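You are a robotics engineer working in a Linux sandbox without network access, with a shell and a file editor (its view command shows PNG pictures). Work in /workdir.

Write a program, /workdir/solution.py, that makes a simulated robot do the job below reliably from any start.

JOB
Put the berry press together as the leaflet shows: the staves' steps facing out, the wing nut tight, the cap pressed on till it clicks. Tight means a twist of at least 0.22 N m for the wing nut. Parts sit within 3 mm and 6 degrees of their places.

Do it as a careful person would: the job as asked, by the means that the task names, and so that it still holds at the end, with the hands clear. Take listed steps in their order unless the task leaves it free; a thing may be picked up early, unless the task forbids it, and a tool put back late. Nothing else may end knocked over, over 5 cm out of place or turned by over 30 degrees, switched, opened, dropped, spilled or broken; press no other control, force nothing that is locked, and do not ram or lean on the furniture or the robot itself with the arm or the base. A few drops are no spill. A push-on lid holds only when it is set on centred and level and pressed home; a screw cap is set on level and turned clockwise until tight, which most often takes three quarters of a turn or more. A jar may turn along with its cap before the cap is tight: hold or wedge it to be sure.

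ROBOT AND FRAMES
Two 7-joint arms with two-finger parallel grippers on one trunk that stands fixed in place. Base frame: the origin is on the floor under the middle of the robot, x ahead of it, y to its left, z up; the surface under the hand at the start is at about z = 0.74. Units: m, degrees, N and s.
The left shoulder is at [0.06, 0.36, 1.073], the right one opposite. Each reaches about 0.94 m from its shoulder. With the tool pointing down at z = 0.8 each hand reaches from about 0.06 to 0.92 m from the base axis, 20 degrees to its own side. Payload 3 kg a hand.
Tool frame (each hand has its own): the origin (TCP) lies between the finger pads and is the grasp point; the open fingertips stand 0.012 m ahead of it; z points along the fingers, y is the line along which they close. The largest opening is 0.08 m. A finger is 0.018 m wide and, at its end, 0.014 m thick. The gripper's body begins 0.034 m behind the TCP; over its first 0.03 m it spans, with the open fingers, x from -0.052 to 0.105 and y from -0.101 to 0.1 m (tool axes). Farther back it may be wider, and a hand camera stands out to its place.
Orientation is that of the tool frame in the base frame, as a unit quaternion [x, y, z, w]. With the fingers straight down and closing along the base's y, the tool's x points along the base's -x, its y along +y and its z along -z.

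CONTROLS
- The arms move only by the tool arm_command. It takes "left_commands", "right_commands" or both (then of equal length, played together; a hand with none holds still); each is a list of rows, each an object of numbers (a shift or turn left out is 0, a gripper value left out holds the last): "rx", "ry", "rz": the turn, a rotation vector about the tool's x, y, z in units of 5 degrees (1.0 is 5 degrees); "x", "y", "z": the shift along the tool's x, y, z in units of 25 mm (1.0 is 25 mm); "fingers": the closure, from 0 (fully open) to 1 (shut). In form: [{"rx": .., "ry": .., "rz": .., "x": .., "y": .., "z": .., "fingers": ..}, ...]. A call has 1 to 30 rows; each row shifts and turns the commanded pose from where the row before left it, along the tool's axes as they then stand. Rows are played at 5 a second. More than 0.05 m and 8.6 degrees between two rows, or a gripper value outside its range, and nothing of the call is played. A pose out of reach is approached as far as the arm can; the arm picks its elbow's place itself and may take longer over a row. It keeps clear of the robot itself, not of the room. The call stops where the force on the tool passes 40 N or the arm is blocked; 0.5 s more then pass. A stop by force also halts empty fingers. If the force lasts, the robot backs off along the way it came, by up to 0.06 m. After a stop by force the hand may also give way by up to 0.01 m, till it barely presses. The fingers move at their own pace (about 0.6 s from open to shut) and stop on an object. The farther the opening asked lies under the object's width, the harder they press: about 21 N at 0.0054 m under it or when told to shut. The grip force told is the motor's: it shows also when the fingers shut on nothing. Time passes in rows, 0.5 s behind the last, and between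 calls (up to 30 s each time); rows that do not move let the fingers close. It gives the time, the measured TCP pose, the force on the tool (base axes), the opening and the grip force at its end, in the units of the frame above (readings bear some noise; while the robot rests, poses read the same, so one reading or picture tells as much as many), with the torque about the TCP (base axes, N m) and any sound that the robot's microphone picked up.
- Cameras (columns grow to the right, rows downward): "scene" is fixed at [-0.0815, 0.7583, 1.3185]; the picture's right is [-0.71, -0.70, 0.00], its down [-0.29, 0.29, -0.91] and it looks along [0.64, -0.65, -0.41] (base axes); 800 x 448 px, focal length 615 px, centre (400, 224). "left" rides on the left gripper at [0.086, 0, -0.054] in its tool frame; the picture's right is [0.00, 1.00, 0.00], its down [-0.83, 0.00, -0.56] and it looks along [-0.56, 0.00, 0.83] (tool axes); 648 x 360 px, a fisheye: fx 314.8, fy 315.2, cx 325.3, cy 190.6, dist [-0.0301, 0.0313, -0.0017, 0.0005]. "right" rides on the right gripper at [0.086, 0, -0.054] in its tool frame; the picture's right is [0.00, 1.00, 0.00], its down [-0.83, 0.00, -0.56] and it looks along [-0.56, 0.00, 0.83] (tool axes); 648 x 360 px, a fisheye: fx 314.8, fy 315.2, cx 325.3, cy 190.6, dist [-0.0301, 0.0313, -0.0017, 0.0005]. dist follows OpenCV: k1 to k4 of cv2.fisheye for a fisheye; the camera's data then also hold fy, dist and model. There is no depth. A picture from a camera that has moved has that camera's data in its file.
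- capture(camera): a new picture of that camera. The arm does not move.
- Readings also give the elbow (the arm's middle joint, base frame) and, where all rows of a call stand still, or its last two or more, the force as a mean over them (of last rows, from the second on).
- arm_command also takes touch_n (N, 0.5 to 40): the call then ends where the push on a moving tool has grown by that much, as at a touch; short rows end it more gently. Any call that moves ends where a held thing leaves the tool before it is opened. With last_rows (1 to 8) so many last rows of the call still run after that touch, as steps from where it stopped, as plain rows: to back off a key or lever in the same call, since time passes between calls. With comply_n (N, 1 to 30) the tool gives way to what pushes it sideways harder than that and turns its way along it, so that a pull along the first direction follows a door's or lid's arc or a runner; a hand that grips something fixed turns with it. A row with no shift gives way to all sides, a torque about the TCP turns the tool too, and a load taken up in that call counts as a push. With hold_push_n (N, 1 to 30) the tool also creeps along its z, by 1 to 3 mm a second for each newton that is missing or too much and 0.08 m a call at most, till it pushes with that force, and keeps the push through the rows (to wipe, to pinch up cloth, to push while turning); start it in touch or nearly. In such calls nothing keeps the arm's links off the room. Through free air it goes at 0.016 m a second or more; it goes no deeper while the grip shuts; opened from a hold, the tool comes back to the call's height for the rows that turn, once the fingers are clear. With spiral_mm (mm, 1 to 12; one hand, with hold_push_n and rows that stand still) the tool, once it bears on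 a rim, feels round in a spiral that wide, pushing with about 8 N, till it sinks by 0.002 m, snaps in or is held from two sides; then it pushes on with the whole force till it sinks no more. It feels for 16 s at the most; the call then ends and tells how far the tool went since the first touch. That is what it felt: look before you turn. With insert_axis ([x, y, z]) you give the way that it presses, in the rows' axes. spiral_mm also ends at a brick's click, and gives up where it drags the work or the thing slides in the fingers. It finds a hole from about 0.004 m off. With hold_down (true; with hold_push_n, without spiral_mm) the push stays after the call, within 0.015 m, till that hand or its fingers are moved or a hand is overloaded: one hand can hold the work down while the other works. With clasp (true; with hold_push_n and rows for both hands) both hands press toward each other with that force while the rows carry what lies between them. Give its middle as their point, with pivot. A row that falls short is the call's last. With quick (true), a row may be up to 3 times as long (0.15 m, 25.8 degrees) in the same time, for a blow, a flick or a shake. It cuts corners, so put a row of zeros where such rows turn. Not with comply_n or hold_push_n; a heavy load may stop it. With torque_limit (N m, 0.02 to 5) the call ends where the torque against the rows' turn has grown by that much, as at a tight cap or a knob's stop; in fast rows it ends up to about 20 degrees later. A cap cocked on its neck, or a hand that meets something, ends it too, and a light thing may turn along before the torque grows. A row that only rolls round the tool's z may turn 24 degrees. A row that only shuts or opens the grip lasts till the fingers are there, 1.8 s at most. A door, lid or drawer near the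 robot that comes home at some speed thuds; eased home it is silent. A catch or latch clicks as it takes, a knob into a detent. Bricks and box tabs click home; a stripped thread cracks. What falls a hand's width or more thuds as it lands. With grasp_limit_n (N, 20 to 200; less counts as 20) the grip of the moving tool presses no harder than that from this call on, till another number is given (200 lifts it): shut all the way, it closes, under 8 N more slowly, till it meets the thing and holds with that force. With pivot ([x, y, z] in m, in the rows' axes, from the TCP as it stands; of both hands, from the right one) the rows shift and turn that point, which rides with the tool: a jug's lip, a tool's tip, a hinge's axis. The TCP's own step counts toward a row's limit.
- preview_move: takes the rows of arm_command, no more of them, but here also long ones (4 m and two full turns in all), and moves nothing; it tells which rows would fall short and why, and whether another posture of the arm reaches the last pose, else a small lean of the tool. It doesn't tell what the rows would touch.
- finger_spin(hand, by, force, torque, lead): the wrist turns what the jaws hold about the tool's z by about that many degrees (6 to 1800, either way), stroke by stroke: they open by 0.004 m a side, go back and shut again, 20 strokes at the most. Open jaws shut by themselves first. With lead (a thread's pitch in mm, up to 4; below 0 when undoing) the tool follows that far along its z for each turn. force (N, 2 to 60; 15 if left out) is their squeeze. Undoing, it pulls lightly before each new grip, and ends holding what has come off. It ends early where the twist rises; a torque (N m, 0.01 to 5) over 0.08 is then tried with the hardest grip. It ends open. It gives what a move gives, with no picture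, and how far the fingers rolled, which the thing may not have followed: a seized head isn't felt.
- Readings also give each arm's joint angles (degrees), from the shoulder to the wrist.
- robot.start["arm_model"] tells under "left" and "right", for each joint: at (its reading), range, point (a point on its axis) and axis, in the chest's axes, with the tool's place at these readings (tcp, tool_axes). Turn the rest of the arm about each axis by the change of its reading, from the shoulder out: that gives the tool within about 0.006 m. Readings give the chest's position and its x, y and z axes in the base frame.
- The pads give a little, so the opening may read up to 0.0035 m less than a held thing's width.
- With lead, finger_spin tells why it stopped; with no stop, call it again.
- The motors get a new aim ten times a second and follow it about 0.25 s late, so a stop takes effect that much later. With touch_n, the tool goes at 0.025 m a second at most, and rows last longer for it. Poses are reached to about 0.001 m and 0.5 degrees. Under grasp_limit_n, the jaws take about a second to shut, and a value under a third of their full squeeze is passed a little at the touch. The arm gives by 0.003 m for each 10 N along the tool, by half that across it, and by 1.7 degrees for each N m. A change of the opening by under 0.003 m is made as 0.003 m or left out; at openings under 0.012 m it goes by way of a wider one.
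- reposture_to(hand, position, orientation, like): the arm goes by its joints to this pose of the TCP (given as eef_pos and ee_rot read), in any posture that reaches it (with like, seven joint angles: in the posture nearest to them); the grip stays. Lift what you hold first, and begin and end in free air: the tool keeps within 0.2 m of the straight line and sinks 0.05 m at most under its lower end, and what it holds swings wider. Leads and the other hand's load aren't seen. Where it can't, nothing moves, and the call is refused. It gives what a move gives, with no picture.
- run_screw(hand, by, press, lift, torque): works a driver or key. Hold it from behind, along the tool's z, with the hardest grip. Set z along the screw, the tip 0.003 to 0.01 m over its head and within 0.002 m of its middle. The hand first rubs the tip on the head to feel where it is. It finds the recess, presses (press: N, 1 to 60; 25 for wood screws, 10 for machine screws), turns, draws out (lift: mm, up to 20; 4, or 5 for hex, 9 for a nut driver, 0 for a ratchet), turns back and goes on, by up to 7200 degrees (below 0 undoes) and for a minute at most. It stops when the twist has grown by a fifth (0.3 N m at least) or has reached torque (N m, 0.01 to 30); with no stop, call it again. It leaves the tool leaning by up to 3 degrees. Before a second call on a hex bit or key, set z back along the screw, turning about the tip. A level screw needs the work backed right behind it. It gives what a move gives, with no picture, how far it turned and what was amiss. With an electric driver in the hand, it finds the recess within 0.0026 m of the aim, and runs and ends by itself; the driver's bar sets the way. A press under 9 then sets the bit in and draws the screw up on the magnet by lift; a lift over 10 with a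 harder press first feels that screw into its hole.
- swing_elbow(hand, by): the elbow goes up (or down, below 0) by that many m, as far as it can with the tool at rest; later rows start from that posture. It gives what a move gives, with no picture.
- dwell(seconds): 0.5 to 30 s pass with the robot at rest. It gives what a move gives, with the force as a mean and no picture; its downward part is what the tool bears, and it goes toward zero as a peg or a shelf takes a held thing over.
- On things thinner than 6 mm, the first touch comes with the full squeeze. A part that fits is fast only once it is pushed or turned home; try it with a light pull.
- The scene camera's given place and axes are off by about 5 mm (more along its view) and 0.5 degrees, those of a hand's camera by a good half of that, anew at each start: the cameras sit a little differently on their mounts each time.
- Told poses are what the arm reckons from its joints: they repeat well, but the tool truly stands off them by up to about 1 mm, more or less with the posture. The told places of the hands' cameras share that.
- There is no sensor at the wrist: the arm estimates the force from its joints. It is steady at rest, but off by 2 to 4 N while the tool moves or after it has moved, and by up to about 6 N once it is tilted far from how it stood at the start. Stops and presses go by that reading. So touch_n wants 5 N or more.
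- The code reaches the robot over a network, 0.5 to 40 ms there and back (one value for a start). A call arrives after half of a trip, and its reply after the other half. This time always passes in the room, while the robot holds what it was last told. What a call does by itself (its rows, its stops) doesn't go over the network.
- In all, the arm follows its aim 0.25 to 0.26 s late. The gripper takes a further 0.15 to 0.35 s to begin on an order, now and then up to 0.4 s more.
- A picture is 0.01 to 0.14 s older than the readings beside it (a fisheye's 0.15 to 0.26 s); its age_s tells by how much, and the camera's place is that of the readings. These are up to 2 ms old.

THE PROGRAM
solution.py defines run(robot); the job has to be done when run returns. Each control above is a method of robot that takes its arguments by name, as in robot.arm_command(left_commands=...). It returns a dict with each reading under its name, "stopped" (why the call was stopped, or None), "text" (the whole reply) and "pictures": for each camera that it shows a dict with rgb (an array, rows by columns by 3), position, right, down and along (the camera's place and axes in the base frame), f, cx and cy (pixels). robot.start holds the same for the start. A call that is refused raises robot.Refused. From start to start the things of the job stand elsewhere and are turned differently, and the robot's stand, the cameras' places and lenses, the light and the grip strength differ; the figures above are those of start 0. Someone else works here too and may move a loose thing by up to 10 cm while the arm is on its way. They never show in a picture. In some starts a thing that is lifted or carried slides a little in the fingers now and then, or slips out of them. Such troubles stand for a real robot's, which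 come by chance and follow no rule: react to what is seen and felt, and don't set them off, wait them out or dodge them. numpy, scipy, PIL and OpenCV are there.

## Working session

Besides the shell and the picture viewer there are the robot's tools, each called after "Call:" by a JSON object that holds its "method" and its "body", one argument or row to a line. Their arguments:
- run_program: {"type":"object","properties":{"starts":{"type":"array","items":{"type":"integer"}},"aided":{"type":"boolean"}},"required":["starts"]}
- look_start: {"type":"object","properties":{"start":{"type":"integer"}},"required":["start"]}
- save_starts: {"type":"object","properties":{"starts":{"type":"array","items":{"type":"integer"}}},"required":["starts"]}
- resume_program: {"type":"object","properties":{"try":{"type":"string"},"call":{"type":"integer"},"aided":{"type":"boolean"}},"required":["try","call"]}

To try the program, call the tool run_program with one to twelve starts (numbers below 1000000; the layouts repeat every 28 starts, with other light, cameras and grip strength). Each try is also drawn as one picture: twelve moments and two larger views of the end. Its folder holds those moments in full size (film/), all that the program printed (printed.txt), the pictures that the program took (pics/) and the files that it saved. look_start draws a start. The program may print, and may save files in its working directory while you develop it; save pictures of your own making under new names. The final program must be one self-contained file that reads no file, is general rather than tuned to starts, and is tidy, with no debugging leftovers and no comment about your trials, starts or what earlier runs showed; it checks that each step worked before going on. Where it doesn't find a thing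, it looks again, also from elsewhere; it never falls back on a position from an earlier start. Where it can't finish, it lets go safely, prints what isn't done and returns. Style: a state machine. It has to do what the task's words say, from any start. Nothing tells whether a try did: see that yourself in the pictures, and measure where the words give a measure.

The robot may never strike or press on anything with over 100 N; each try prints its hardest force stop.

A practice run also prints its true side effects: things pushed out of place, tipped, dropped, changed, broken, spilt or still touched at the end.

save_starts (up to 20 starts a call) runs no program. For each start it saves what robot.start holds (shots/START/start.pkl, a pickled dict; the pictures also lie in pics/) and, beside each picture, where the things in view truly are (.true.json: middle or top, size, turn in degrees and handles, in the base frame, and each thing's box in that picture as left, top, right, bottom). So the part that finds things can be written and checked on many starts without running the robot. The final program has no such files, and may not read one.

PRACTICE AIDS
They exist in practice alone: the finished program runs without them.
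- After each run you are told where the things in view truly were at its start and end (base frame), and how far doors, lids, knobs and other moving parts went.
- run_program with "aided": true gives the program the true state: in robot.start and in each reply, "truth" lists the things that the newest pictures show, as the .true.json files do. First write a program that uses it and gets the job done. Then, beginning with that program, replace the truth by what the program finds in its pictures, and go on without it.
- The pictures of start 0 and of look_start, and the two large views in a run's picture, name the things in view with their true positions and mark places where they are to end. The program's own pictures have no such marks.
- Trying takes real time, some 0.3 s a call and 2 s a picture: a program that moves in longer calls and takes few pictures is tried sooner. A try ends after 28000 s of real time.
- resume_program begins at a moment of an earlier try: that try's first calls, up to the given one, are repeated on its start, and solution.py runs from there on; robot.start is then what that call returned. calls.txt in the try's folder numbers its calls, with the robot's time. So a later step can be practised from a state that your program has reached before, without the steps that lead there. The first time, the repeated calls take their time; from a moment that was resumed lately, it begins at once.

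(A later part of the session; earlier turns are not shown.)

```bash
cd /workdir; sed -n 1,330p src/j_job.py
```

```text
# ---------------------------------------------------------------- judging what a view shows

IN_HAND = spread((0.4, 0.8, 1.5), (0.2, 0.7, 2))
ROCKED = spread((0.4, 0.8, 1.5), (2, 0.7, 2))
SWUNG = spread((1.5, 0.8, 3), (0.2, 5, 2))
NEARLY_FIXED = spread((1.5, 1.5, 1), (0, 0, 1))
ON_SPINDLE = spread((0.3, 0.3, 2), (0, 0, 8))
IN_SEAT = spread((1, 1, 2), (1.5, 1.5, 3))
SIDEWAYS = spread((3, 3, 0), (0, 0, 3))


def in_hand(load, view, others):
    """The held part as the view shows it. A view can't tell a shift along its rays, so the plainest slide is taken."""
    frame = flat_pose(*view.tool[:3, 3], yaw_of(view.tool))
    local = inverse(frame) @ view.tool @ load.where

    def fitted(freedom, downward=(0,), swings=(0,), rocks=((0, 0),)):
        slides = [pose((0, 0, -z * MM), turn("y", swing) @ turn("xz", rock))
                  for z, swing, rock in itertools.product(downward, swings, rocks)]
        return best_fit([Thing(load.kind, frame @ slide @ local) for slide in slides], [view], others, freedom, frame)

    plain = fitted(IN_HAND)
    held = unless_beaten(plain, fitted(IN_HAND, (-4, 0, 4, 8, 12)))
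    if load.kind is NUT or (load.kind is STAVE and abs(local[1, 1]) > 0.7):  # these can rock between the pads
        held = unless_beaten(held, fitted(ROCKED, (0, 4, 8), rocks=((0, -8), (0, 8), (-5, 0), (5, 0))))
    if plain.agreement < 0.5:
        held = unless_beaten(held, fitted(SWUNG, (-8, -3, 2, 7, 13), range(-30, 31, 10)))
    return held


def is_hidden(thing, view, others):
    """Whether the others hide much of what the view would show of a thing."""
    return rate(thing, [view], others).shown <= 0.7 * rate(thing, [view], []).shown


def is_near(thing, where):
    """Whether a thing is at that pose, or at one that looks the same."""
    angle = min(angle_between(thing.where, twin) for twin in where @ same_poses(thing.kind))
    return (norm(thing.middle - apply(where, thing.kind.shape.middle)) < 4 * MM
            and angle < (6 if thing.kind in (RING, STAVE, HOOP) else 14))


def is_seated(thing, views, others):
    """Whether the views show the part where it is thought to sit, and not stuck higher up."""
    higher = [Thing(thing.kind, raised(thing.where, rise * MM)) for rise in (5, 11, 18)]
    seen = unless_beaten(best_fit([thing], views, others, IN_SEAT), best_fit(higher, views, others, IN_SEAT))
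    return seen.agreement > DOUBTED and is_near(seen, thing.where)


def has_stayed(part, thing):
    """Whether a thing that was found is a part that was seen in its seat before, and can't have turned round there."""
    return thing.kind is part.kind and norm(thing.middle - part.middle) < 6 * MM and abs(thing.where[2, 2]) > 0.99


def bench_views(arm, turns):
    """Poses from which to see the arm's half of the bench; each further turn looks from elsewhere."""
    spots = ((0.50, 0.44, 10), (0.72, 0.48, 0), (0.82, 0.32, -10), (0.68, 0.18, 0), (0.50, 0.16, 10))
    yaw, back = ((0, 0), (-80, 0.06), (-160, 0.12))[turns % 3]
    return [pose((x - back, arm.sign * y, 1.04), tool_axes(arm.sign * yaw, 0 if yaw else lean)) for x, y, lean in spots]


def press_views(arm, base, turns):
    """Poses from which to see the press from all sides."""
    sides = ((40, 0, 0.05, 0.99), (-30, -15, 0.12, 1.0), (-100, 0, 0.05, 1.02), (-170, 0, 0.05, 0.99))
    yaws = [arm.sign * (yaw + 25 * (turns % 3)) for yaw, *_ in sides]
    return [pose(base.where[:3, 3] * (1, 1, 0) - heading(yaw) * back + height * UP, tool_axes(yaw, lean))
            for yaw, (_, lean, back, height) in zip(yaws, sides)]


# ---------------------------------------------------------------- the job

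MOST_MISHAPS = 25
MOST_TRIPS = 45
MOST_STROKES = 40
MOST_SLIDES = 4
HARD = 7.0
VIEWING = 75 * MM
WELL_IN = 14 * MM
FREE_FALL = 9 * MM  # the highest that a part is let go over the bench
TRIES = np.array([(0, 0), (0, 0), (2, 0), (-2, 0), (0, 2), (0, -2), (4, 0), (-4, 0)]) * MM
OFF_CENTRE = 1.8 * MM
PITCH = 2 * MM
NUT_TIGHT_Z = TABLE_Z + 151 * MM
NEARLY_DOWN = 4 * MM
WINGS, WING_SPAN = 13 * MM * UP, 68 * MM
TWIST_NM = 0.45


class Job:
    """The state machine. Each state is a method that returns the next one; a mishap leads to recover."""

    def __init__(self, robot):
        self.robot = robot
        self.arms = [Arm(robot, "left"), Arm(robot, "right")]
        self.arm, self.base, self.trip, self.unsure = self.arms[0], None, None, None
        self.fixed, self.seated, self.loose = [], [], []
        self.views, self.doubts, self.tried, self.hardness = [], [], [], {}
        self.mishaps = self.trips = self.searches = self.misses = self.strokes = self.slides = 0
        self.stalled = self.tight = self.clicked = False

    def run(self):
        state = self.locate
        while state:
            try:
                state = state()
            except (Mishap, self.robot.Refused) as mishap:
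                print(f"{state.__name__}: {mishap}")
                self.mishaps += 1
                if self.mishaps < MOST_MISHAPS:
                    state = self.recover
                else:
                    state = self.finish if self.mishaps < MOST_MISHAPS + 2 else None
        undone = [f"{kind.name} not on" for kind in self.wanting]
        undone += ["wing nut not tight"] * (not self.tight) + ["cap not clicked home"] * (not self.clicked)
        print("NOT DONE: " + ", ".join(undone) if undone else "The press is together.")

    # ------------------------------------------------------------ what is known

    @property
    def things(self):
        return [*self.fixed, *self.seated, *self.loose]

    @property
    def room(self):
        return Room(self.things)

    @property
    def wanting(self):
        """The parts still to go on, in the leaflet's order."""
        kinds = list(LEAFLET_ORDER)
        for thing in self.seated:
            kinds.remove(thing.kind)
        return kinds

    @property
    def basket(self):
        """What of the basket can be lifted off: the hoop, or else the staves."""
        hoops, staves = ([thing for thing in self.seated if thing.kind is kind] for kind in (HOOP, STAVE))
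        return hoops or staves

    @property
    def choices(self):
        """How many ways to weigh for a trip: more of them while nothing gets onto the press."""
        return 6 + 2 * len(self.tried)

    def seat(self, thing):
        self.seated = sorted([*self.seated, thing], key=lambda part: last_step(part.kind))

    def engage(self, arm):
        """Makes an arm the one at work, with the other out of its way."""
        for other in without(self.arms, arm):
            self.arm = other
            other.park(self.room)
        self.arm = arm
        if abs(arm.joints[2]) > 35:
            arm.park(self.room)

    def look_from(self, arm, poses):
        self.engage(arm)
        views, room = [], self.room
        for where in map(arm.within_reach, poses):
            if find_route(arm.chain, arm.joints, arm.tool, where, room, FULL_OPENING):
                arm.travel(where, room, FULL_OPENING)
                views.append(arm.look())
        if not views:
            raise Mishap("there is no place to look from")
        return views

    def hull(self, height):
        """What the views show over the bench as far as the arms reach, besides the known things."""
        x, y = self.base.where[:2, 3]
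        return Hull(self.views, self.things, (x - 0.445, y - 0.72, TABLE_Z), (1.03, y + 0.72, TABLE_Z + height))

    def seat_error(self, kind, view, held=()):
        """The move from where a part's seat is thought to be to where the view shows it."""
        anchor = self.seated[0] if kind is STAVE else self.base
        seen = fit(anchor, [view], [*held, *without(self.things, anchor)], NEARLY_FIXED, reaches=(4, 2.5, 1.5, 1.5))
        return seen.where @ inverse(anchor.where)

    def doubt(self, thing):
        """Calls for a new survey, unless one has found the thing at this place after the same doubt."""
        if all(norm(thing.middle - place) > 8 * MM for place in self.doubts):
            self.doubts.append(thing.middle)
            raise Mishap(f"the {thing.kind.name} isn't seen where it was")

    # ------------------------------------------------------------ states: finding things

    def locate(self):
        """Finds the press's base and the leaflet, and calibrates both cameras on the base."""
        wide = [self.look_from(arm, bench_views(arm, self.mishaps)) for arm in self.arms]
        middle = [views[-1] for views in wide]
        hull = Hull(middle, [], (0.45, -0.35, TABLE_Z), (0.95, 0.35, TABLE_Z + 0.06))
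        found = find(BASE, 1, hull, middle, [], believed=0.25)
        if not found:
            raise Mishap("the base isn't seen")
        base, close = found[0], {}
        for arm, views in zip(self.arms[::-1], wide[::-1]):
            close[arm] = self.look_from(arm, press_views(arm, found[0], self.mishaps))[::-1] + views[-2:]
            base = calibrate(arm.camera, base, close[arm])
        views = [view for views in close.values() for view in views]
        twins = [fit(Thing(BASE, base.where @ flat_pose(0, 0, 0, yaw)), views[:4], [], ON_BENCH)
                 for yaw in range(0, 360, 15)]
        base = max(twins, key=lambda twin: rate(twin, views, []).evidence)
        where, _ = [calibrate(arm.camera, base, close[arm]).where for arm in self.arms]
        base = best_fit([Thing(BASE, raised(where, TABLE_Z - where[2, 3]))], views, [], ON_BENCH)
        if base.agreement < DOUBTED:
            raise Mishap("the base isn't seen clearly")
        self.views = views + [view for views in wide for view in views[:-2]]
        leaflet = find_leaflet(base, nearest_views(apply(base.where, (0.2, 0.03, 0.03)), self.views, 8))
        self.base, self.fixed = base, [base, leaflet, Thing(WALLS, base.where)]
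        return self.take_stock

    def survey(self):
        """Looks at the whole bench anew."""
        self.views = []
        for arm in (self.arm, *without(self.arms, self.arm)):
            poses = press_views(arm, self.base, self.searches)[::-1] + bench_views(arm, self.searches)[::-1]
            self.views += self.look_from(arm, poses)
        return self.take_stock

    def take_stock(self):
        """Checks the seated parts that nothing holds down yet, and finds all loose things in the views."""
        self.loose = []
        doubted = [part for part in dict.fromkeys(self.basket + self.seated[-1:])
                   if not is_seated(part, nearest_views(part.middle, self.views, 5), without(self.things, part))]
        self.seated = [part for part in self.seated if part not in doubted]
        self.loose = find(RACK, 1, self.hull(0.03), self.views, self.things)
        hull = self.hull(0.21)
        sought = sorted(self.wanting, key=lambda kind: -kind.shape.area) + [RACK] * (not self.loose)
        for resting, kind in itertools.product((True, False), dict.fromkeys(sought)):
            if kind in sought and kind is not RACK:
                for thing in find(kind, sought.count(kind), hull, self.views, self.things, resting):
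                    sought.remove(kind)
                    self.enter(thing)
        for part, thing in itertools.product(without(doubted, self.unsure), self.loose):
            if has_stayed(part, thing):
                self.loose.remove(thing)
                self.seat(part)
        built = built_press(self.base)
        self.hardness = {thing: hardness(self.arms, thing, [thing, *self.fixed, *built[:last_step(thing.kind)]])
                         for thing in self.loose if thing.kind in GRIPS}
        self.searches = self.searches + 1 if sought else 0
        if self.searches % 3:
            raise Mishap("not seen: " + ", ".join(kind.name for kind in sought))
        return self.choose

    def enter(self, thing):
        """Notes a thing that was found: as seated if it is the next part and at a seat, else as loose."""
        if thing.kind in self.wanting[:1]:
            for seat in seat_goal(thing.kind, self.base, self.seated).poses:
                if thing.kind is NUT:
                    seat[2, 3] = np.clip(thing.where[2, 3], NUT_TIGHT_Z, seat[2, 3])
                if is_near(thing, seat):
                    return self.seat(Thing(thing.kind, seat))
        self.loose.append(thing)

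    # ------------------------------------------------------------ states: one part's trip

    def errands(self, kind):
        """Pairs of a thing and a way to deal with it, the most pressing first.

        A thing that the growing press would shut in goes first. One that can't go straight on is set down for a better
        grip, or else dragged into the open, or else its neighbours are moved away.
        """
        def ways(thing):
            gaps = {other: norm(thing.middle - other.middle) for other in without(movable, thing)}
            standing = thing.kind is STAVE and thing.upright
            yield from [(thing, self.to_press)] * (thing in due) + [(thing, self.to_bench)]
            yield from [(thing, self.dragged)] * (not standing)
            neighbours = self.shutting_in(thing) + [other for other in sorted(gaps, key=gaps.get) if gaps[other] < 0.17]
            yield from [(other, self.to_bench) for other in neighbours]

        movable = sorted((thing for thing in self.loose if thing in self.hardness), key=self.hardness.get, reverse=True)
        due = [thing for thing in movable if thing.kind is kind]
        pressing = [thing for thing in movable if self.hardness[thing] > HARD or (thing in due and not thing.upright)]
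        return itertools.chain(*map(ways, pressing), [(thing, self.to_press) for thing in due],
                               *map(ways, due), [(thing, self.dragged) for thing in due])

    def shutting_in(self, thing):
        """The parts to take off again for a thing that has fallen into the press, the most hindering first."""
        def hardness_without(parts):
            return hardness(self.arms, thing, [other for other in self.things if other not in parts])

        walls = [part for part in self.seated if part.kind in (STAVE, HOOP)]
        if thing.on_bench or hardness_without([]) <= hardness_without(walls) + 0.5:
            return []
        return sorted(self.basket, key=lambda part: (hardness_without([part]), norm(part.middle - thing.middle)))

    def bench_goal(self, thing):
        return bench_goal(thing.kind, thing.middle, self.base, Room(without(self.things, thing)))

    def to_press(self, thing):
        """Trips to the seats that no loose thing lies across."""
        goal, strays = seat_goal(thing.kind, self.base, self.seated), Room(without(self.loose, thing)).points
        shaft = thing.kind.shape.bounds + np.array([(2, 2, 2), (-2, -2, 100)]) * MM
        goal.costs[[not box_gaps(apply(inverse(seat), strays), shaft).all() for seat in goal.poses]] = np.inf
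        return trips(self.arms, thing, goal, self.things, self.choices)

    def to_bench(self, thing):
        return trips(self.arms, thing, self.bench_goal(thing), self.things, self.choices)

    def dragged(self, thing):
        return drags(self.arms, thing, self.things)

    def is_passable(self, trip, from_home=True):
        """Whether the arm has a way to the part, and on to the goal."""
        arm, grip, others = trip.arm, trip.grip, Room(without(self.things, trip.thing))
        joints, start = (arm.home_joints, arm.home) if from_home else (arm.joints, arm.tool)
        there = find_route(arm.chain, joints, start, trip.entry, self.room, FULL_OPENING, over=VIEWING, slack=2)
        if not there:
            return False
        if not trip.goal:
            slide = path_between(*trip.ends, step=0.02)
            return others.clears_arm(arm.chain, arm.chain.follow(there[1][None], slide[None])[0][0])
        return find_route(arm.chain, there[1], trip.pick, trip.over_target, others, grip.width, trip.load, slack=3)

    def dislike(self, trip):
        """The trip's cost, raised where its like has come to nothing: a drag once, a carry twice."""
        return trip.cost + 2 * max(0, sum(map(trip.is_like, self.tried)) - bool(trip.goal))

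    def choose(self):
        """Decides on the next step."""
        if self.seated and self.seated[-1].kind is NUT and not self.tight:
            return self.straddle_nut
        if not self.wanting:
            return self.finish if self.clicked else self.press_cap
        self.trips += 1
        if self.trips > MOST_TRIPS:
            return self.finish
```

```bash
cd /workdir; sed -n 330,620p src/j_job.py
```

```text
            return self.finish
        kind, hopeless = self.wanting[0], set()
        for thing, way in itertools.filterfalse(hopeless.__contains__, self.errands(kind)):
            self.trip = next(filter(self.is_passable, sorted(way(thing), key=self.dislike)), None)
            if self.trip:
                self.tried.append(self.trip)
                return self.approach
            hopeless.add((thing, way))
        self.searches += 1
        self.mishaps += 3
        raise Mishap(f"no {kind.name} can be taken")

    def approach(self):
        """Brings the hand over the part, and checks that it and its neighbours are where they were."""
        trip, thing, arm = self.trip, self.trip.thing, self.trip.arm
        self.engage(arm)
        if not self.is_passable(trip, from_home=False):
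            arm.park(self.room)
        arm.travel(trip.entry, self.room, trip.grip.opening, over=VIEWING)
        view = arm.look()
        for other in without(self.loose, thing):
            if norm((other.middle - thing.middle)[:2]) < 0.2 and view.inside(view.project(other.middle), 25):
                rest = without(self.things, other)
                seen = rate(fit(other, [view], rest, ON_BENCH), [view], rest)
                if seen.shown > 0.6 and (seen.agreement < DOUBTED / 2 or norm(seen.middle - other.middle) > 10 * MM):
                    self.doubt(other)
        if thing in self.seated:
            trip.pick = self.seat_error(thing.kind, view) @ trip.pick
            return self.reach_down
        others = without(self.things, thing)
        if thing.on_bench:
            seen = best_resting([thing], [view], others)
        else:
            seen = rate(fit(thing, [view, *nearest_views(thing.middle, self.views, 3)], others, ANYHOW), [view], others)
        if seen.agreement < DOUBTED or norm(seen.middle - thing.middle) > 10 * MM:
            self.doubt(thing)
        else:
            planned = thing.where
            thing.where = unless_beaten(seen, best_fit(look_alikes(seen), [view], others, ON_BENCH)).where
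            trip.pick = thing.where @ inverse(planned) @ trip.pick
            if angle_between(thing.where, planned) > 15:
                return self.choose
        if pick_crowding(self.room, arm, trip.pick, trip.grip.opening, trip.grip.lead, SCRAPING) == np.inf:
            return self.choose
        return self.reach_down

    def reach_down(self):
        trip = self.trip
        if self.arm.feel_down(trip.pick, lead=trip.grip.lead) > 3 * MM:
            raise Mishap(f"the hand met something over the {trip.thing.kind.name}")
        return self.grasp if trip.goal else self.drag

    def drag(self):
        self.arm.drag((self.trip.ends[1] - self.trip.ends[0])[:3, 3])
        return self.survey

    def grasp(self):
        trip, arm = self.trip, self.arm
        arm.set_fingers(0)
        if abs(arm.opening - trip.grip.width) > 4.5 * MM:
            arm.set_fingers(trip.grip.opening)
            arm.rise(0.0, trip.grip.lead)
            raise Mishap(f"the fingers didn't close on the {trip.thing.kind.name}")
        self.seated, self.loose = without(self.seated, trip.thing), without(self.loose, trip.thing)
        arm.holding, self.misses = True, 0
        return self.carry

    def carry(self):
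        self.arm.travel(self.trip.over_target, self.room, self.trip.grip.width, self.trip.load)
        return self.line_up

    def see_load(self, view):
        """The held part as the view shows it, or else as it was last seen. A slide is noted in the grip."""
        trip = self.trip
        expected = Thing(trip.thing.kind, view.tool @ trip.load.where)
        if not is_hidden(expected, view, self.things):
            held = in_hand(trip.load, view, self.things)
            if held.agreement > DOUBTED:
                trip.hold = inverse(held.where) @ view.tool
                if norm(held.corners - expected.corners).max() > 3 * MM:
                    trip.grip.tool = trip.hold
            elif trip.goal.on_press:
                raise Mishap(f"the {held.kind.name} isn't seen in the fingers")
        return Thing(expected.kind, view.tool @ inverse(trip.hold))

    def take_aim(self):
        """Sees how the part is held and where its goal is.

        Returns the tool's pose with the part at the goal, and how far over that it has to be let go.
        """
        trip, view = self.trip, self.arm.look()
        held, target = self.see_load(view), trip.target
        drops = trip.goal.drops if trip.goal.on_press else (trip.goal.drops[0], FREE_FALL)
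        rise, cost = release_rise(self.room, target @ trip.hold, trip.grip.opening, drops, SCRAPING)
        if cost == np.inf or self.arm.chain.strain(trip.over_target[None])[0] == np.inf:
            raise Mishap(f"the {held.kind.name} has slid too far in the fingers")
        if trip.goal.on_press:
            target = self.seat_error(held.kind, view, [held]) @ target
        return target @ trip.hold, rise

    def line_up(self):
        """Brings the part from high up to just over its goal."""
        placed, _ = self.take_aim()
        if self.arm.feel_down(raised(placed, self.trip.goal.hover)) > 3 * MM:
            return self.try_again
        return self.insert

    def insert(self):
        """Lowers the part into its goal; each further try goes in a little beside the first."""
        trip, arm, (placed, rise) = self.trip, self.arm, self.take_aim()
        aside = np.r_[TRIES[self.misses] * (0.6 if trip.thing.kind is STAVE else 1), rise]
        short = arm.feel_down(shifted(placed, turn("z", yaw_of(placed)) @ aside), step=2.5 * MM)
        if 2.5 * MM < short < trip.goal.hover - rise - WELL_IN:  # it only rubbed, and the hand has given way
            short = arm.feel_down(raised(arm.aim, -short), step=2.5 * MM)
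        return self.try_again if short > 2.5 * MM and trip.goal.on_press else self.let_go

    def try_again(self):
        """Lifts a part that met something on its way in, till the camera has a clear view of it."""
        self.misses += 1
        self.arm.rise(max(8 * MM, self.trip.over_target[2, 3] + 45 * MM - self.arm.tool[2, 3]))
        if self.misses == len(TRIES):
            raise Mishap(f"the {self.trip.thing.kind.name} won't go in")
        return self.line_up

    def let_go(self):
        """Opens the fingers, unless the part has stayed behind on its way in."""
        trip, arm = self.trip, self.arm
        if trip.goal.on_press:
            view = arm.look()
            if not is_hidden(Thing(trip.thing.kind, view.tool @ trip.load.where), view, self.things):
                held = in_hand(trip.load, view, self.things)
                local = inverse(trip.target) @ held.where
                if held.agreement > DOUBTED and (local[2, 3] > trip.goal.drops[1] + 3 * MM or tilt_of(local) > 8):
                    return self.try_again
        arm.set_fingers(trip.grip.opening)
        arm.rise(45 * MM, 0.0 if trip.goal.on_press else trip.grip.lead)
        return self.check if trip.goal.on_press else self.survey

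    def check(self):
        """Sees that the part sits in its place."""
        placed, others = Thing(self.trip.thing.kind, self.trip.target), self.things
        self.seat(placed)
        if not is_seated(placed, [self.arm.look()], others):
            self.unsure = placed
            raise Mishap(f"the {placed.kind.name} isn't seen in its place")
        self.tried = []
        return self.centre_hoop if placed.kind is HOOP else self.choose

    # ------------------------------------------------------------ states: the hoop, the nut and the cap

    def hover_over(self, point, yaw=0.0):
        """Brings the better placed hand, open and upright, over a point; returns its pose at the point."""
        tools = {arm: pose(point, tool_axes(arm.middle_yaw(point) + yaw)) for arm in self.arms}
        self.engage(min(self.arms, key=lambda arm: arm.chain.strain(tools[arm][None])[0] - 0.3 * (arm is self.arm)))
        self.arm.travel(tools[self.arm], self.room, FULL_OPENING, over=60 * MM)
        return tools[self.arm]

    def centre_hoop(self):
        """Sees from above that the hoop, which has play on the staves, sits in the middle; else slides it there."""
        self.hover_over(apply(self.base.where, SPINDLE_TOP * MM * UP))
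        arm, view, hoop = self.arm, self.arm.look(), self.basket[0]
        if not is_seated(hoop, [view], without(self.things, hoop)):
            self.unsure = hoop
            raise Mishap("the top hoop isn't seen in its place")
        seen, base = (fit(thing, [view], without(self.things, thing), SIDEWAYS) for thing in (hoop, self.base))
        shift = apply(base.where @ inverse(self.base.where), hoop.middle) - seen.middle
        if norm(shift) < OFF_CENTRE or self.slides == MOST_SLIDES:
            return self.choose
        self.slides += 1
        ways = ways_to_pick([arm], seen, Room([seen, *without(self.things, hoop)]), lambda: HARD)
        for _, _, grip, pick in sorted(ways, key=lambda way: way[0])[:1]:
            arm.travel(pick, self.room, grip.opening, over=VIEWING)
            if arm.feel_down(pick) > 3 * MM:
                raise Mishap("the hand met something over the top hoop")
            arm.set_fingers(0)
            arm.play([shifted(pick, shift / 2), shifted(pick, shift)], rest=2)
            arm.set_fingers(grip.opening)
            arm.rise(45 * MM)
        return self.centre_hoop

    def see_nut(self, yaws):
        """Notes the height and the yaw at which a view shows the nut; returns whether it does."""
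        nut = self.seated[-1]
        guesses = [Thing(NUT, nut.where @ flat_pose(0, 0, 0, yaw)) for yaw in yaws]
        seen = best_fit(guesses, [self.arm.look()], without(self.things, nut), ON_SPINDLE)
        if seen.agreement > DOUBTED:
            nut.where = flat_pose(*self.base.where[:2, 3], seen.where[2, 3], yaw_of(seen.where))
        return seen.agreement > DOUBTED

    def straddle_nut(self):
        """Finds the nut's wings from above, and sets the open fingers beside them."""
        tool = self.hover_over(apply(self.seated[-1].where, WINGS))
        if not self.see_nut(range(0, 180, 15)):
            raise Mishap("the wing nut isn't seen on the spindle")
        if self.arm.feel_down(tool) > 3 * MM:
            raise Mishap("the hand met something over the wing nut")
        return self.turn_nut

    def turn_nut(self):
        """One clockwise stroke of about half a turn. The nut is tight when it is down and stalls twice running."""
        arm, nut = self.arm, self.seated[-1]
        self.strokes += 1
        if self.strokes > MOST_STROKES:
            return self.finish
        gap, point = nut.where[2, 3] - NUT_TIGHT_Z, apply(nut.where, WINGS)
        middle = arm.middle_yaw(point)
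        first = middle - 60 + (yaw_of(nut.where) + 90 - middle + 60) % 180
        arm.play(rolling(arm.tool[:3, 3], point, arm.yaw_near(middle), first, 8), rest=1)
        arm.set_fingers(0)
        if arm.opening < WING_SPAN - 5 * MM:
            arm.set_fingers(FULL_OPENING)
            return self.straddle_nut
        start = point - 2 * MM * UP * (gap > 9 * MM)  # a push, so that the thread takes
        end = start - PITCH * (first - middle + 90) / 360 * UP
        stalled = arm.twist(rolling(start, end, first, middle - 90, 8 if gap > NEARLY_DOWN else 3.5), TWIST_NM)
        turned_by, slid_off = first - arm.yaw_near(middle), arm.opening < WING_SPAN - 5 * MM
        arm.set_fingers(FULL_OPENING)
        nut.where = nut.where @ flat_pose(0, 0, -PITCH * turned_by / 360, -turned_by)
        self.tight = self.stalled and stalled and gap < NEARLY_DOWN and turned_by < 45
        self.stalled = stalled
        if self.tight:
            arm.rise(45 * MM)
            return self.choose
        return self.turn_nut if not slid_off and self.see_nut([0]) else self.straddle_nut

    def press_cap(self):
        """Presses the cap with the shut fingertips, harder each time, till it clicks."""
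        cap = self.seated[-1]
        touch = self.hover_over(apply(cap.where, 30 * MM * UP))
        arm = self.arm
        arm.set_fingers(0)
        for force in (22, 30, 36, 40):
            arm.feel_down(raised(touch, 4 * MM))
            arm.play(path_between(arm.aim, raised(touch, -40 * MM), step=2.5 * MM), touch_n=force)
            self.clicked = bool(re.search("snap|click", str(arm.reading.get("heard"))))
            arm.rise(touch[2, 3] + 15 * MM - arm.tool[2, 3])
            if self.clicked:
                return self.centre_hoop
        self.mishaps += 5
        raise Mishap("the cap didn't click")

    # ------------------------------------------------------------ states: setbacks and the end

    def recover(self):
        """Sets a held part down on the bench; with empty hands, looks at everything again."""
        arm, trip = self.arm, self.trip
        arm.holding = arm.holding and arm.opening > trip.grip.width - 5 * MM
        if not arm.holding:
            if 5 * MM < arm.opening < FULL_OPENING - 3 * MM:
                arm.set_fingers(min(arm.opening + 6 * MM, FULL_OPENING))
            if not find_route(arm.chain, arm.joints, arm.tool, arm.home, self.room, FULL_OPENING):
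                arm.back_off(30 * MM, 30 * MM)
            return self.survey if self.base else self.locate
        refused = self.misses == len(TRIES) and not trip.goal.on_press
        trip.goal, self.misses = self.bench_goal(trip.thing), 0
        target = best_place(arm, self.room, trip.grip, trip.goal)[1]
        if refused or target is None:
            return self.put_back
        trip.target = trip.goal.poses[target]
        return self.carry

    def put_back(self):
        """Lets the held part go where it was taken from."""
        arm, trip = self.arm, self.trip
        arm.travel(trip.pick, self.room, trip.grip.width, trip.load)
        arm.feel_down(raised(trip.pick, MM))
        arm.set_fingers(trip.grip.opening)
        arm.rise(0.0, trip.grip.lead)
        return self.survey

    def finish(self):
        """Lets go and takes both hands clear."""
        if self.arm.holding:
            self.put_back()
        for arm in (self.arm, *without(self.arms, self.arm)):
            arm.park(self.room)


def run(robot):
    Job(robot).run()
```

```bash
cd /workdir; cat src/c_chain.py; grep -n -i -A8 "WALLS" src/d_kinds.py; cat off.py; cat res3.py; cat devwrap.py; cat build.sh; cat rec.py; ls runs/048_start225/pics | tail -50; ls runs/048_start225/film
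```

```text
# ---------------------------------------------------------------- arm kinematics

DOWN = np.diag([-1.0, 1.0, -1.0])
HOME_JOINTS = np.array([0.0, 10.0, 0.0, 105.0, 0.0, 65.0, 0.0])


def tool_axes(yaw, lean=0.0):
    """Fingers down, the camera on the side away from the yaw's direction. A lean above 0 raises the camera."""
    return turn("z", yaw) @ turn("y", lean) @ DOWN


def spin_between(start, ends):
    """The turn about the vertical (degrees) in the way from one pose to others."""
    change = ends[..., :3, :3] @ start[:3, :3].T
    return np.degrees(np.arctan2(change[..., 1, 0] - change[..., 0, 1], change[..., 0, 0] + change[..., 1, 1]))


def path_between(start, end, winding=0, count=None, step=0.045, degrees=8.0):
    """Poses on the straight way to the end; winding adds whole turns about the vertical."""
    spin = spin_between(start, end) + 360 * winding
    rest = Rotation.from_matrix(turn("z", -spin) @ end[:3, :3] @ start[:3, :3].T).as_rotvec()
    if count is None:
        angle = np.hypot(spin, np.degrees(norm(rest)))
        count = int(np.ceil(max(1, norm(end[:3, 3] - start[:3, 3]) / step, angle / degrees)))
    share = np.arange(1, count + 1)[:, None] / count
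    poses = np.tile(np.eye(4), (count, 1, 1))
    poses[:, :3, 3] = start[:3, 3] + share * (end[:3, 3] - start[:3, 3])
    poses[:, :3, :3] = turn("z", share * spin) @ Rotation.from_rotvec(share * rest).as_matrix() @ start[:3, :3]
    return poses


def rolling(start, end, first_yaw, last_yaw, pace):
    """Poses of the upright tool from one point and yaw to another, at so many degrees each."""
    count = int(abs(last_yaw - first_yaw) / pace) + 2
    points, yaws = np.linspace(start, end, count), np.linspace(first_yaw, last_yaw, count)
    return [pose(point, tool_axes(yaw)) for point, yaw in zip(points, yaws)]


class Chain:
    """One arm's joints. All methods take whole batches of postures (degrees)."""

    def __init__(self, model, chest):
        self.at, self.limits = np.array(model["at"]), np.array(model["range"])
        self.points = apply(chest, model["point"])
        self.axes = unit(np.array(model["axis"])) @ chest[:3, :3].T
        self.tool = chest @ pose(model["tcp"], Rotation.from_matrix(np.transpose(model["tool_axes"])).as_matrix())
        self.skews = np.cross(np.eye(3), self.axes[:, None])
        self.shoulder = self.points[0]
        tools, _, axes = self.forward(HOME_JOINTS[None])
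        self.home_tool, self.roll_sign = tools[0], np.sign(axes[0, 6, 2])

    def forward(self, joints):
        """The tool's poses, and each joint's point and axis."""
        angles = np.radians(joints - self.at)[:, :, None, None]
        turns = np.eye(3) + np.sin(angles) * self.skews + (1 - np.cos(angles)) * (self.skews @ self.skews)
        carried = np.tile(np.eye(4), (len(joints), 1, 1))
        points, axes = np.empty((2, len(joints), 7, 3))
        for k in range(7):
            rotation = carried[:, :3, :3]
            points[:, k], axes[:, k] = rotation @ self.points[k] + carried[:, :3, 3], rotation @ self.axes[k]
            carried[:, :3, :3] = rotation @ turns[:, k]
            carried[:, :3, 3] = points[:, k] - carried[:, :3, :3] @ self.points[k]
        return carried @ self.tool, points, axes

    def step(self, joints, targets, pull=None):
        """The least change of the joints toward the targets, which is how the arm itself follows its aim."""
        tools, points, axes = self.forward(joints)
        jacobian = np.concatenate([np.cross(axes, tools[:, None, :3, 3] - points), 0.3 * axes], 2)
        turning = Rotation.from_matrix(targets[:, :3, :3] @ tools[:, :3, :3].transpose(0, 2, 1)).as_rotvec()
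        error = np.concatenate([targets[:, :3, 3] - tools[:, :3, 3], 0.3 * turning], 1)
        solver = jacobian @ np.linalg.inv(jacobian.transpose(0, 2, 1) @ jacobian + 1e-5 * np.eye(6))
        change = np.degrees((solver @ error[:, :, None])[:, :, 0])
        if pull is not None:
            change += pull - (solver @ jacobian.transpose(0, 2, 1) @ pull[:, :, None])[:, :, 0]
        change *= np.minimum(1, 20 / (abs(change).max(1, keepdims=True) + 1e-9))
        return joints + change, norm(error)

    def follow(self, joints, paths):
        """The postures along each path, and by how much each misses its pose."""
        postures, misses = [], []
        for targets in paths.transpose(1, 0, 2, 3):
            for _ in range(3):
                joints, miss = self.step(joints, targets)
            postures.append(joints)
            misses.append(miss)
        return np.stack(postures, 1), np.stack(misses, 1)

    def reach(self, targets):
        """For each target, the posture with the elbow up, and by how much it misses."""
        joints = np.tile(HOME_JOINTS, (len(targets), 1))
        joints[:, 6] += self.roll_sign * spin_between(self.home_tool, targets)
        for _ in range(14):
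            joints, miss = self.step(joints, targets, -0.4 * joints * (np.arange(7) == 2))
        middle = self.limits[6].mean()
        joints[:, 6] = middle + wrap(joints[:, 6] - middle)
        return joints, miss

    def winding(self, joints, start, end):
        """The whole turns to add on the way between two poses so that the wrist rolls within its range."""
        roll = self.reach(end[None])[0][0, 6] - joints[6]
        return round((self.roll_sign * roll - spin_between(start, end)) / 360)

    def slack(self, joints):
        """How many degrees each posture keeps from the joints' limits and from a stretched elbow."""
        low, high = self.limits[:, 0] + (5, 5, 5, 28, 5, 10, 18), self.limits[:, 1] - (5, 5, 5, 3, 5, 10, 18)
        return np.minimum(joints - low, high - joints).min(-1)

    def strain(self, targets, rise=0.0):
        """How awkward each pose is to reach, and to rise from; inf where it can't be done."""
        if rise:
            return np.maximum(self.strain(targets), self.strain(raised(targets, rise)))
        joints, miss = self.reach(targets)
        slack, tilt = self.slack(joints), np.degrees(np.arccos(np.clip(-targets[:, 2, 2], -1, 1)))
        cost = (np.maximum(0, 22 - slack) / 12) ** 2 + tilt / 30 + (tilt / 40) ** 2 + (joints[:, 2] / 40) ** 2
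        cost += ((joints[:, 6] - self.limits[6].mean()) / 200) ** 2 + 0.5 * (abs(joints[:, 5]) < 15)
        own_side = targets[:, 1, 3] * np.sign(self.shoulder[1]) > -0.2
        return np.where((miss < MM) & (slack > 2) & own_side, cost, np.inf)

85:WALLS = Kind("walls", RED, box(392, 500, -730, 730, 0, 260) + box(-500, 500, 728, 830, 0, 260)
86-             + box(-500, 500, -830, -725, 0, 800))
87-PAD = Kind("finger pad", BLACK, box(-9.1, 9.1, 0, 9.2, -6.6, 8.1))
88-FINGER = Kind("finger", GREY, box(-11, 11, -2.5, 16, -9, 10) + box(-12, 12, 5, 30, -36, -6))
89-
90-RING = Kind("socket ring", RED,
91-            lathe([(46.5, 0), (64.5, 0), (64.5, 24), (62.6, 24), (61.5, 4), (49.5, 4), (48.6, 24), (46.5, 24)], 8),
92-            fold=8, rests=((0, 0), (0, 180), (0, 90)))
93-STAVE = Kind("stave", WOOD,
# offline reconstruction of an unaided try from its pictures
import os; os.environ['OPENBLAS_NUM_THREADS']='1'
exec(open('/workdir/t9.py').read().split("if __name__")[0])
import json
from PIL import Image
CAMT=pose((0.086,0,-0.054),Rotation.from_matrix(np.array([[0,1,0],[-.83,0,-.56],[-.56,0,.83]]).T).as_matrix())
def pics(run): return sorted([p for p in glob.glob(f'runs/{run}/pics/*.png') if '/000_' not in p],key=lambda p:int(p.split('/')[-1].split('_')[0]))
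def pview(J,p,opening=.08):
    d=json.load(open(p[:-4]+'.json')); d['rgb']=np.array(Image.open(p).convert('RGB')); arm=[a for a in J.arms if a.side in p][0]
    told=pose(d['position'],Rotation.from_matrix(np.array([d['right'],d['down'],d['along']]).T).as_matrix())
    return View(d,arm.camera,told@inverse(CAMT),opening)
def located(run):
    f=f'runs/{run}/located.pkl'; J=Job(robot)
    if not os.path.exists(f):
        P=iter(pics(run)); J.look_from=lambda arm,poses:[pview(J,next(P)) for _ in poses]
        J.locate(); J.take_stock(); S=lambda x:[(t.kind.name,t.where) for t in x]
        pickle.dump((S(J.fixed),S(J.loose),{a.side:(a.camera.mount,a.camera.bench) for a in J.arms}),open(f,'wb'))
    F,L,C=pickle.load(open(f,'rb')); J.fixed,J.loose=[[Thing(KIND[a],w) for a,w in x] for x in(F,L)]; J.base=J.fixed[0]
    for a in J.arms: a.camera.mount,a.camera.bench=C[a.side]
    return J
def show(T): return ' '.join(f'{t.kind.name[:4]}{(t.middle*1000).round().astype(int)}t{tilt_of(t.where):.0f}a{t.agreement:.2f}' for t in T)
# python res3.py RUN WORLD START >> solution.py : resume an unaided try from an offline world
import sys,pickle
run,n,start=sys.argv[1:4]
m=pickle.load(open(f'shots/{start}/start.pkl','rb'))['arm_model']; C=pickle.load(open(f'runs/{run}/located.pkl','rb'))[2]
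W=[[(a,w.tolist()) for a,w in x] for x in pickle.load(open(f'runs/{run}/world_{int(n):03d}.pkl','rb'))]
print('\n_d=',repr(dict(model=m,W=W,cam={k:(v[0].tolist(),list(map(float,v[1]))) for k,v in C.items()})))
print('''
def run(robot):
    _L.f=open('log.txt','w'); _L.cases=open('cases.pkl','wb'); d=_d
    robot.start.setdefault('arm_model',d['model']); J=Job(_Rec(robot)); K={k.name:k for k in (BASE,RACK,LEAFLET,WALLS,*GRIPS)}
    J.fixed,J.seated,J.loose=[[Thing(K[a],np.array(w)) for a,w in x] for x in d['W']]; J.base=J.fixed[0]
    for a in J.arms: a.camera.mount=np.array(d['cam'][a.side][0]); a.camera.bench=np.array(d['cam'][a.side][1])
    J.arm=max(J.arms,key=lambda a:norm(a.tool[:3,3]-a.home[:3,3])); J.locate=J.survey
    if 'UNTIL' in globals():
        ch=J.choose
        def choose(): return J.finish if UNTIL(J) else ch()
        J.choose=choose
    if 'SETUP' in globals(): SETUP(J)
    J.run()
''')

# ---- development wrapper (not part of the final program)
import pickle as _pk, time as _tm, os as _os
np.set_printoptions(suppress=True, precision=1, linewidth=250)
_NAME={RING:'socket ring',STAVE:'oak stave',HOOP:'top hoop',PLATE:'pressing plate',SPACER:'spacer block',WASHER:'thrust washer',NUT:'wing nut',CAP:'spindle cap'}
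class _L: f=None; truth=[]; clock=0; n=0
def _log(*a): print(*a,file=_L.f,flush=True)
def _terr(t):
    c=[x for x in _L.truth if x['name']==_NAME.get(t.kind)]
    if not c: return '(no truth)'
    x=min(c,key=lambda x:norm(np.array(x['centre'])-t.middle)); e=(t.middle-x['centre'])*1000
    dy=wrap(yaw_of(t.where)-x['yaw'],360/t.kind.fold) if t.kind.fold<20 else 0
    return f"e{e} dy{dy:.0f} tilt{tilt_of(t.where):.0f}/{x['tilt']} true{np.array(x['centre'])*1000}"
class _Rec:
    def __init__(s,robot): s.r=robot; s.start=robot.start; s.Refused=robot.Refused; s.f=open('rec.pkl','wb'); s.keep('start',{},robot.start)
    def keep(s,name,kw,r):
        d=dict(r); d['pictures']={k:{a:b for a,b in p.items() if a!='rgb'} for k,p in r.get('pictures',{}).items()}; _pk.dump((name,kw,d),s.f); s.f.flush()
    def __getattr__(s,name):
        def call(**kw):
            _L.n+=1
            try: r=getattr(s.r,name)(**kw)
            except s.Refused as e: s.keep(name,kw,{'refused':str(e)}); raise
            s.keep(name,kw,r); _note(name,kw,r); return r
        return call
def _note(name,kw,r):
    if name=='capture': _L.truth=r.get('truth') or []; _L.pic={a:b for a,b in r['pictures'][kw['camera']].items() if a!='rgb'}; return
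    _L.clock=r['clock']; h=kw.get('hand') or ('left' if 'left_commands' in kw else 'right')
    if r['stopped'] or r.get('heard'):
        _log('    #',_L.n,(r['stopped'] or '').split(':',1)[-1][:45],r.get('heard',''),np.array(r[h+'_eef_pos'])*1000,'F',r[h+'_wrist_force'],'T',r[h+'_torque'],'op',r[h+'_opening'])
_in_hand,_is_seated=in_hand,is_seated
def in_hand(load,view,others):
    h=_in_hand(load,view,others); x=Thing(load.kind,view.tool@load.where); F=turn('z',yaw_of(view.tool))
    c=[t for t in _L.truth if t['name']==_NAME.get(load.kind)]; msg=''
    if c:
        t=min(c,key=lambda t:norm(np.array(t['centre'])-x.middle)); tr=(t['centre']-x.middle)@F*1000; e=(h.middle-t['centre'])@F*1000
        dy=wrap(yaw_of(h.where)-t['yaw'],360/h.kind.fold) if h.kind.fold<20 else 0; tt=min(t['tilt'],180-t['tilt'])
        msg=f"true slide{tr} tilt{tt}/{tilt_of(x.where):.0f} err{e} dy{dy:.0f}"+(' SLIDE' if norm(tr)>3.2 or abs(tt-tilt_of(x.where))>3 else '')+(' ERR' if norm(e)>3.2 else '')
    _log(f'    #{_L.n} {_L.state[:3]} in_hand a{h.agreement:.2f} seen{(h.middle-x.middle)@F*1000} {angle_between(h.where,x.where):.0f}',msg); return h
def is_seated(thing,views,others):
    r=_is_seated(thing,views,others); s=best_fit([thing],views,others,IN_SEAT)
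    _log(f'    #{_L.n} seated {thing.kind.name} {bool(r)} a{s.agreement:.2f} sh{s.shown:.2f} d{(s.middle-thing.middle)*1000} {angle_between(s.where,thing.where):.1f}',_terr(thing)); return r
_look=Arm.look
def look(a):
    v=_look(a); J=_L.job; p=J.trip; S=lambda x:[(t.kind.name,t.where) for t in x]
    _pk.dump(dict(n=_L.n,side=a.side,state=_L.state,mount=a.camera.mount,bench=a.camera.bench,tool=a.tool,opening=a.opening,fixed=S(J.fixed),seated=S(J.seated),loose=S(J.loose),truth=_L.truth,pic=_L.pic,
        trip=p and dict(kind=p.thing.kind.name,where=p.thing.where,hold=p.grip.tool,target=p.target,pick=p.pick,on_press=bool(p.goal and p.goal.on_press),width=p.grip.width)),_L.cases); _L.cases.flush(); return v
Arm.look=look
def _wrap(name):
    f=getattr(Job,name)
    def g(J):
        t0=_tm.process_time(); _L.job=J; _L.state=name
        try: r=f(J)
        except Exception as e: _log(f'{name} #{_L.n} t{_L.clock} FAILED {type(e).__name__} {e}'); raise
        finally:
            if name in('take_stock','choose'): _pk.dump([[(t.kind.name,t.where) for t in x] for x in(J.fixed,J.seated,J.loose)],open(f'world_{_L.n:03d}.pkl','wb'))
        p=J.trip; x=''
        if name=='choose' and r.__name__=='approach':
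            g=p.grip; x=f"{p.thing.kind.name}{' DRAG' if not p.goal else '' if p.goal.on_press else ' STAGE'} {p.thing.middle*1000} {p.arm.side} w{g.width*1000:.0f} l{180-tilt_of(g.tool):.0f} z{g.tool[2,3]*1000:.0f} c{p.cost:.1f} cpu{_tm.process_time()-t0:.1f}"
        if name=='approach': x=_terr(p.thing)+f' h{(J.arm.tool[2,3]-p.pick[2,3])*1000:.0f}'
        if name=='grasp': x=f'op{J.arm.opening*1000:.1f}'
        if name=='take_stock': x=' '.join(f'{t.kind.name[:4]}:{t.agreement:.2f}'+('' if t.on_bench and t.upright else f'({t.middle*1000} tilt{tilt_of(t.where):.0f})') for t in J.loose)
        if name=='locate': x=f'{J.base.where[:3,3]*1000} {yaw_of(J.base.where):.1f} a{J.base.agreement:.2f} leaf{(J.fixed[1].where[:3,3]-J.base.where[:3,3])*1000}'
        if name=="centre_hoop": x=f"{r.__name__} slides{J.slides} "+_terr(J.basket[0])
        if name in('turn_nut','straddle_nut'): x=_terr(J.seated[-1])+f' stalled{J.stalled} {r.__name__}'
        if x or name in('survey','drag','recover','try_again','finish','press_cap'): _log(('' if name=='choose' else '  ')+f'{name} #{_L.n} t{_L.clock}',x)
        return r
    g.__name__=name; setattr(Job,name,g)
for _n in 'locate survey take_stock choose approach reach_down drag grasp carry line_up insert try_again let_go check centre_hoop straddle_nut turn_nut press_cap recover put_back finish'.split(): _wrap(_n)
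def run(robot):
    _L.f=open('log.txt','w'); _L.cases=open('cases.pkl','wb'); t=_tm.time()
    Job(_Rec(robot)).run(); _log('real',round(_tm.time()-t),'cpu',round(_tm.process_time()),'clock',_L.clock)
#!/bin/bash
# usage: build.sh [dev]
cd /workdir
python - "$1" <<'P'
import glob,sys,ast
s="\n\n\n".join(open(f).read().strip("\n") for f in sorted(glob.glob("src/*.py")))+"\n"
if sys.argv[1]=="dev": s='import os; os.environ["OPENBLAS_NUM_THREADS"]="1"\n'+s+open("devwrap.py").read()
ast.parse(s); open("solution.py","w").write(s)
P
import pickle,sys,numpy as np
from scipy.spatial.transform import Rotation
def rec(run):
    out=[]; f=open(f'/workdir/runs/{run}/rec.pkl','rb')
    try:
        while True: out.append(pickle.load(f))
    except EOFError: return out
if __name__=='__main__':
    np.set_printoptions(suppress=True,precision=1,linewidth=250)
    R=rec(sys.argv[1])
    for n in range(int(sys.argv[2]),int(sys.argv[3])+1):
        name,kw,r=R[n]
        if name=='capture':
            t=[(x['centre'],x['yaw'],x['tilt']) for x in r.get('truth') or [] if len(sys.argv)>4 and sys.argv[4] in x['name']]; print(n,'capture',t); continue
        if 'refused' in r: print(n,r); continue
        h=kw.get('hand') or ('left' if 'left_commands' in kw else 'right'); rows=kw.get(h+'_commands',[])
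        M=Rotation.from_quat(r[h+'_ee_rot']).as_matrix()
        print(n,h[0],r['clock'],len(rows),{k:v for k,v in kw.items() if k in('touch_n','torque_limit')},rows[0].get('fingers','') if rows else name,np.array(r[h+'_eef_pos'])*1000,f'yaw{np.degrees(np.arctan2(-M[1,0],-M[0,0])):.0f} lean{np.degrees(np.arccos(-M[2,2])):.1f}','op',r[h+'_opening'],'F',r[h+'_wrist_force'],'Tz',r[h+'_torque'][2],np.array(r[h+'_joint angles']).astype(int),(r['stopped'] or '')[:70],r.get('heard',''))
586_left.json
586_left.png
591_right.json
591_right.png
597_right.json
597_right.png
599_right.json
599_right.png
601_right.json
601_right.png
604_right.json
604_right.png
631_right.json
631_right.png
633_right.json
633_right.png
635_right.json
635_right.png
637_right.json
637_right.png
639_right.json
639_right.png
641_right.json
641_right.png
643_right.json
643_right.png
645_right.json
645_right.png
647_right.json
647_right.png
651_left.json
651_left.png
653_left.json
653_left.png
655_left.json
655_left.png
657_left.json
657_left.png
659_left.json
659_left.png
661_left.json
661_left.png
663_left.json
663_left.png
665_left.json
665_left.png
667_left.json
667_left.png
676_left.json
676_left.png
00_0s.png
01_42s.png
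02_115s.png
03_156s.png
04_246s.png
05_349s.png
06_489s.png
07_687s.png
08_958s.png
09_1121s.png
10_1313s.png
11_1479s.png
```

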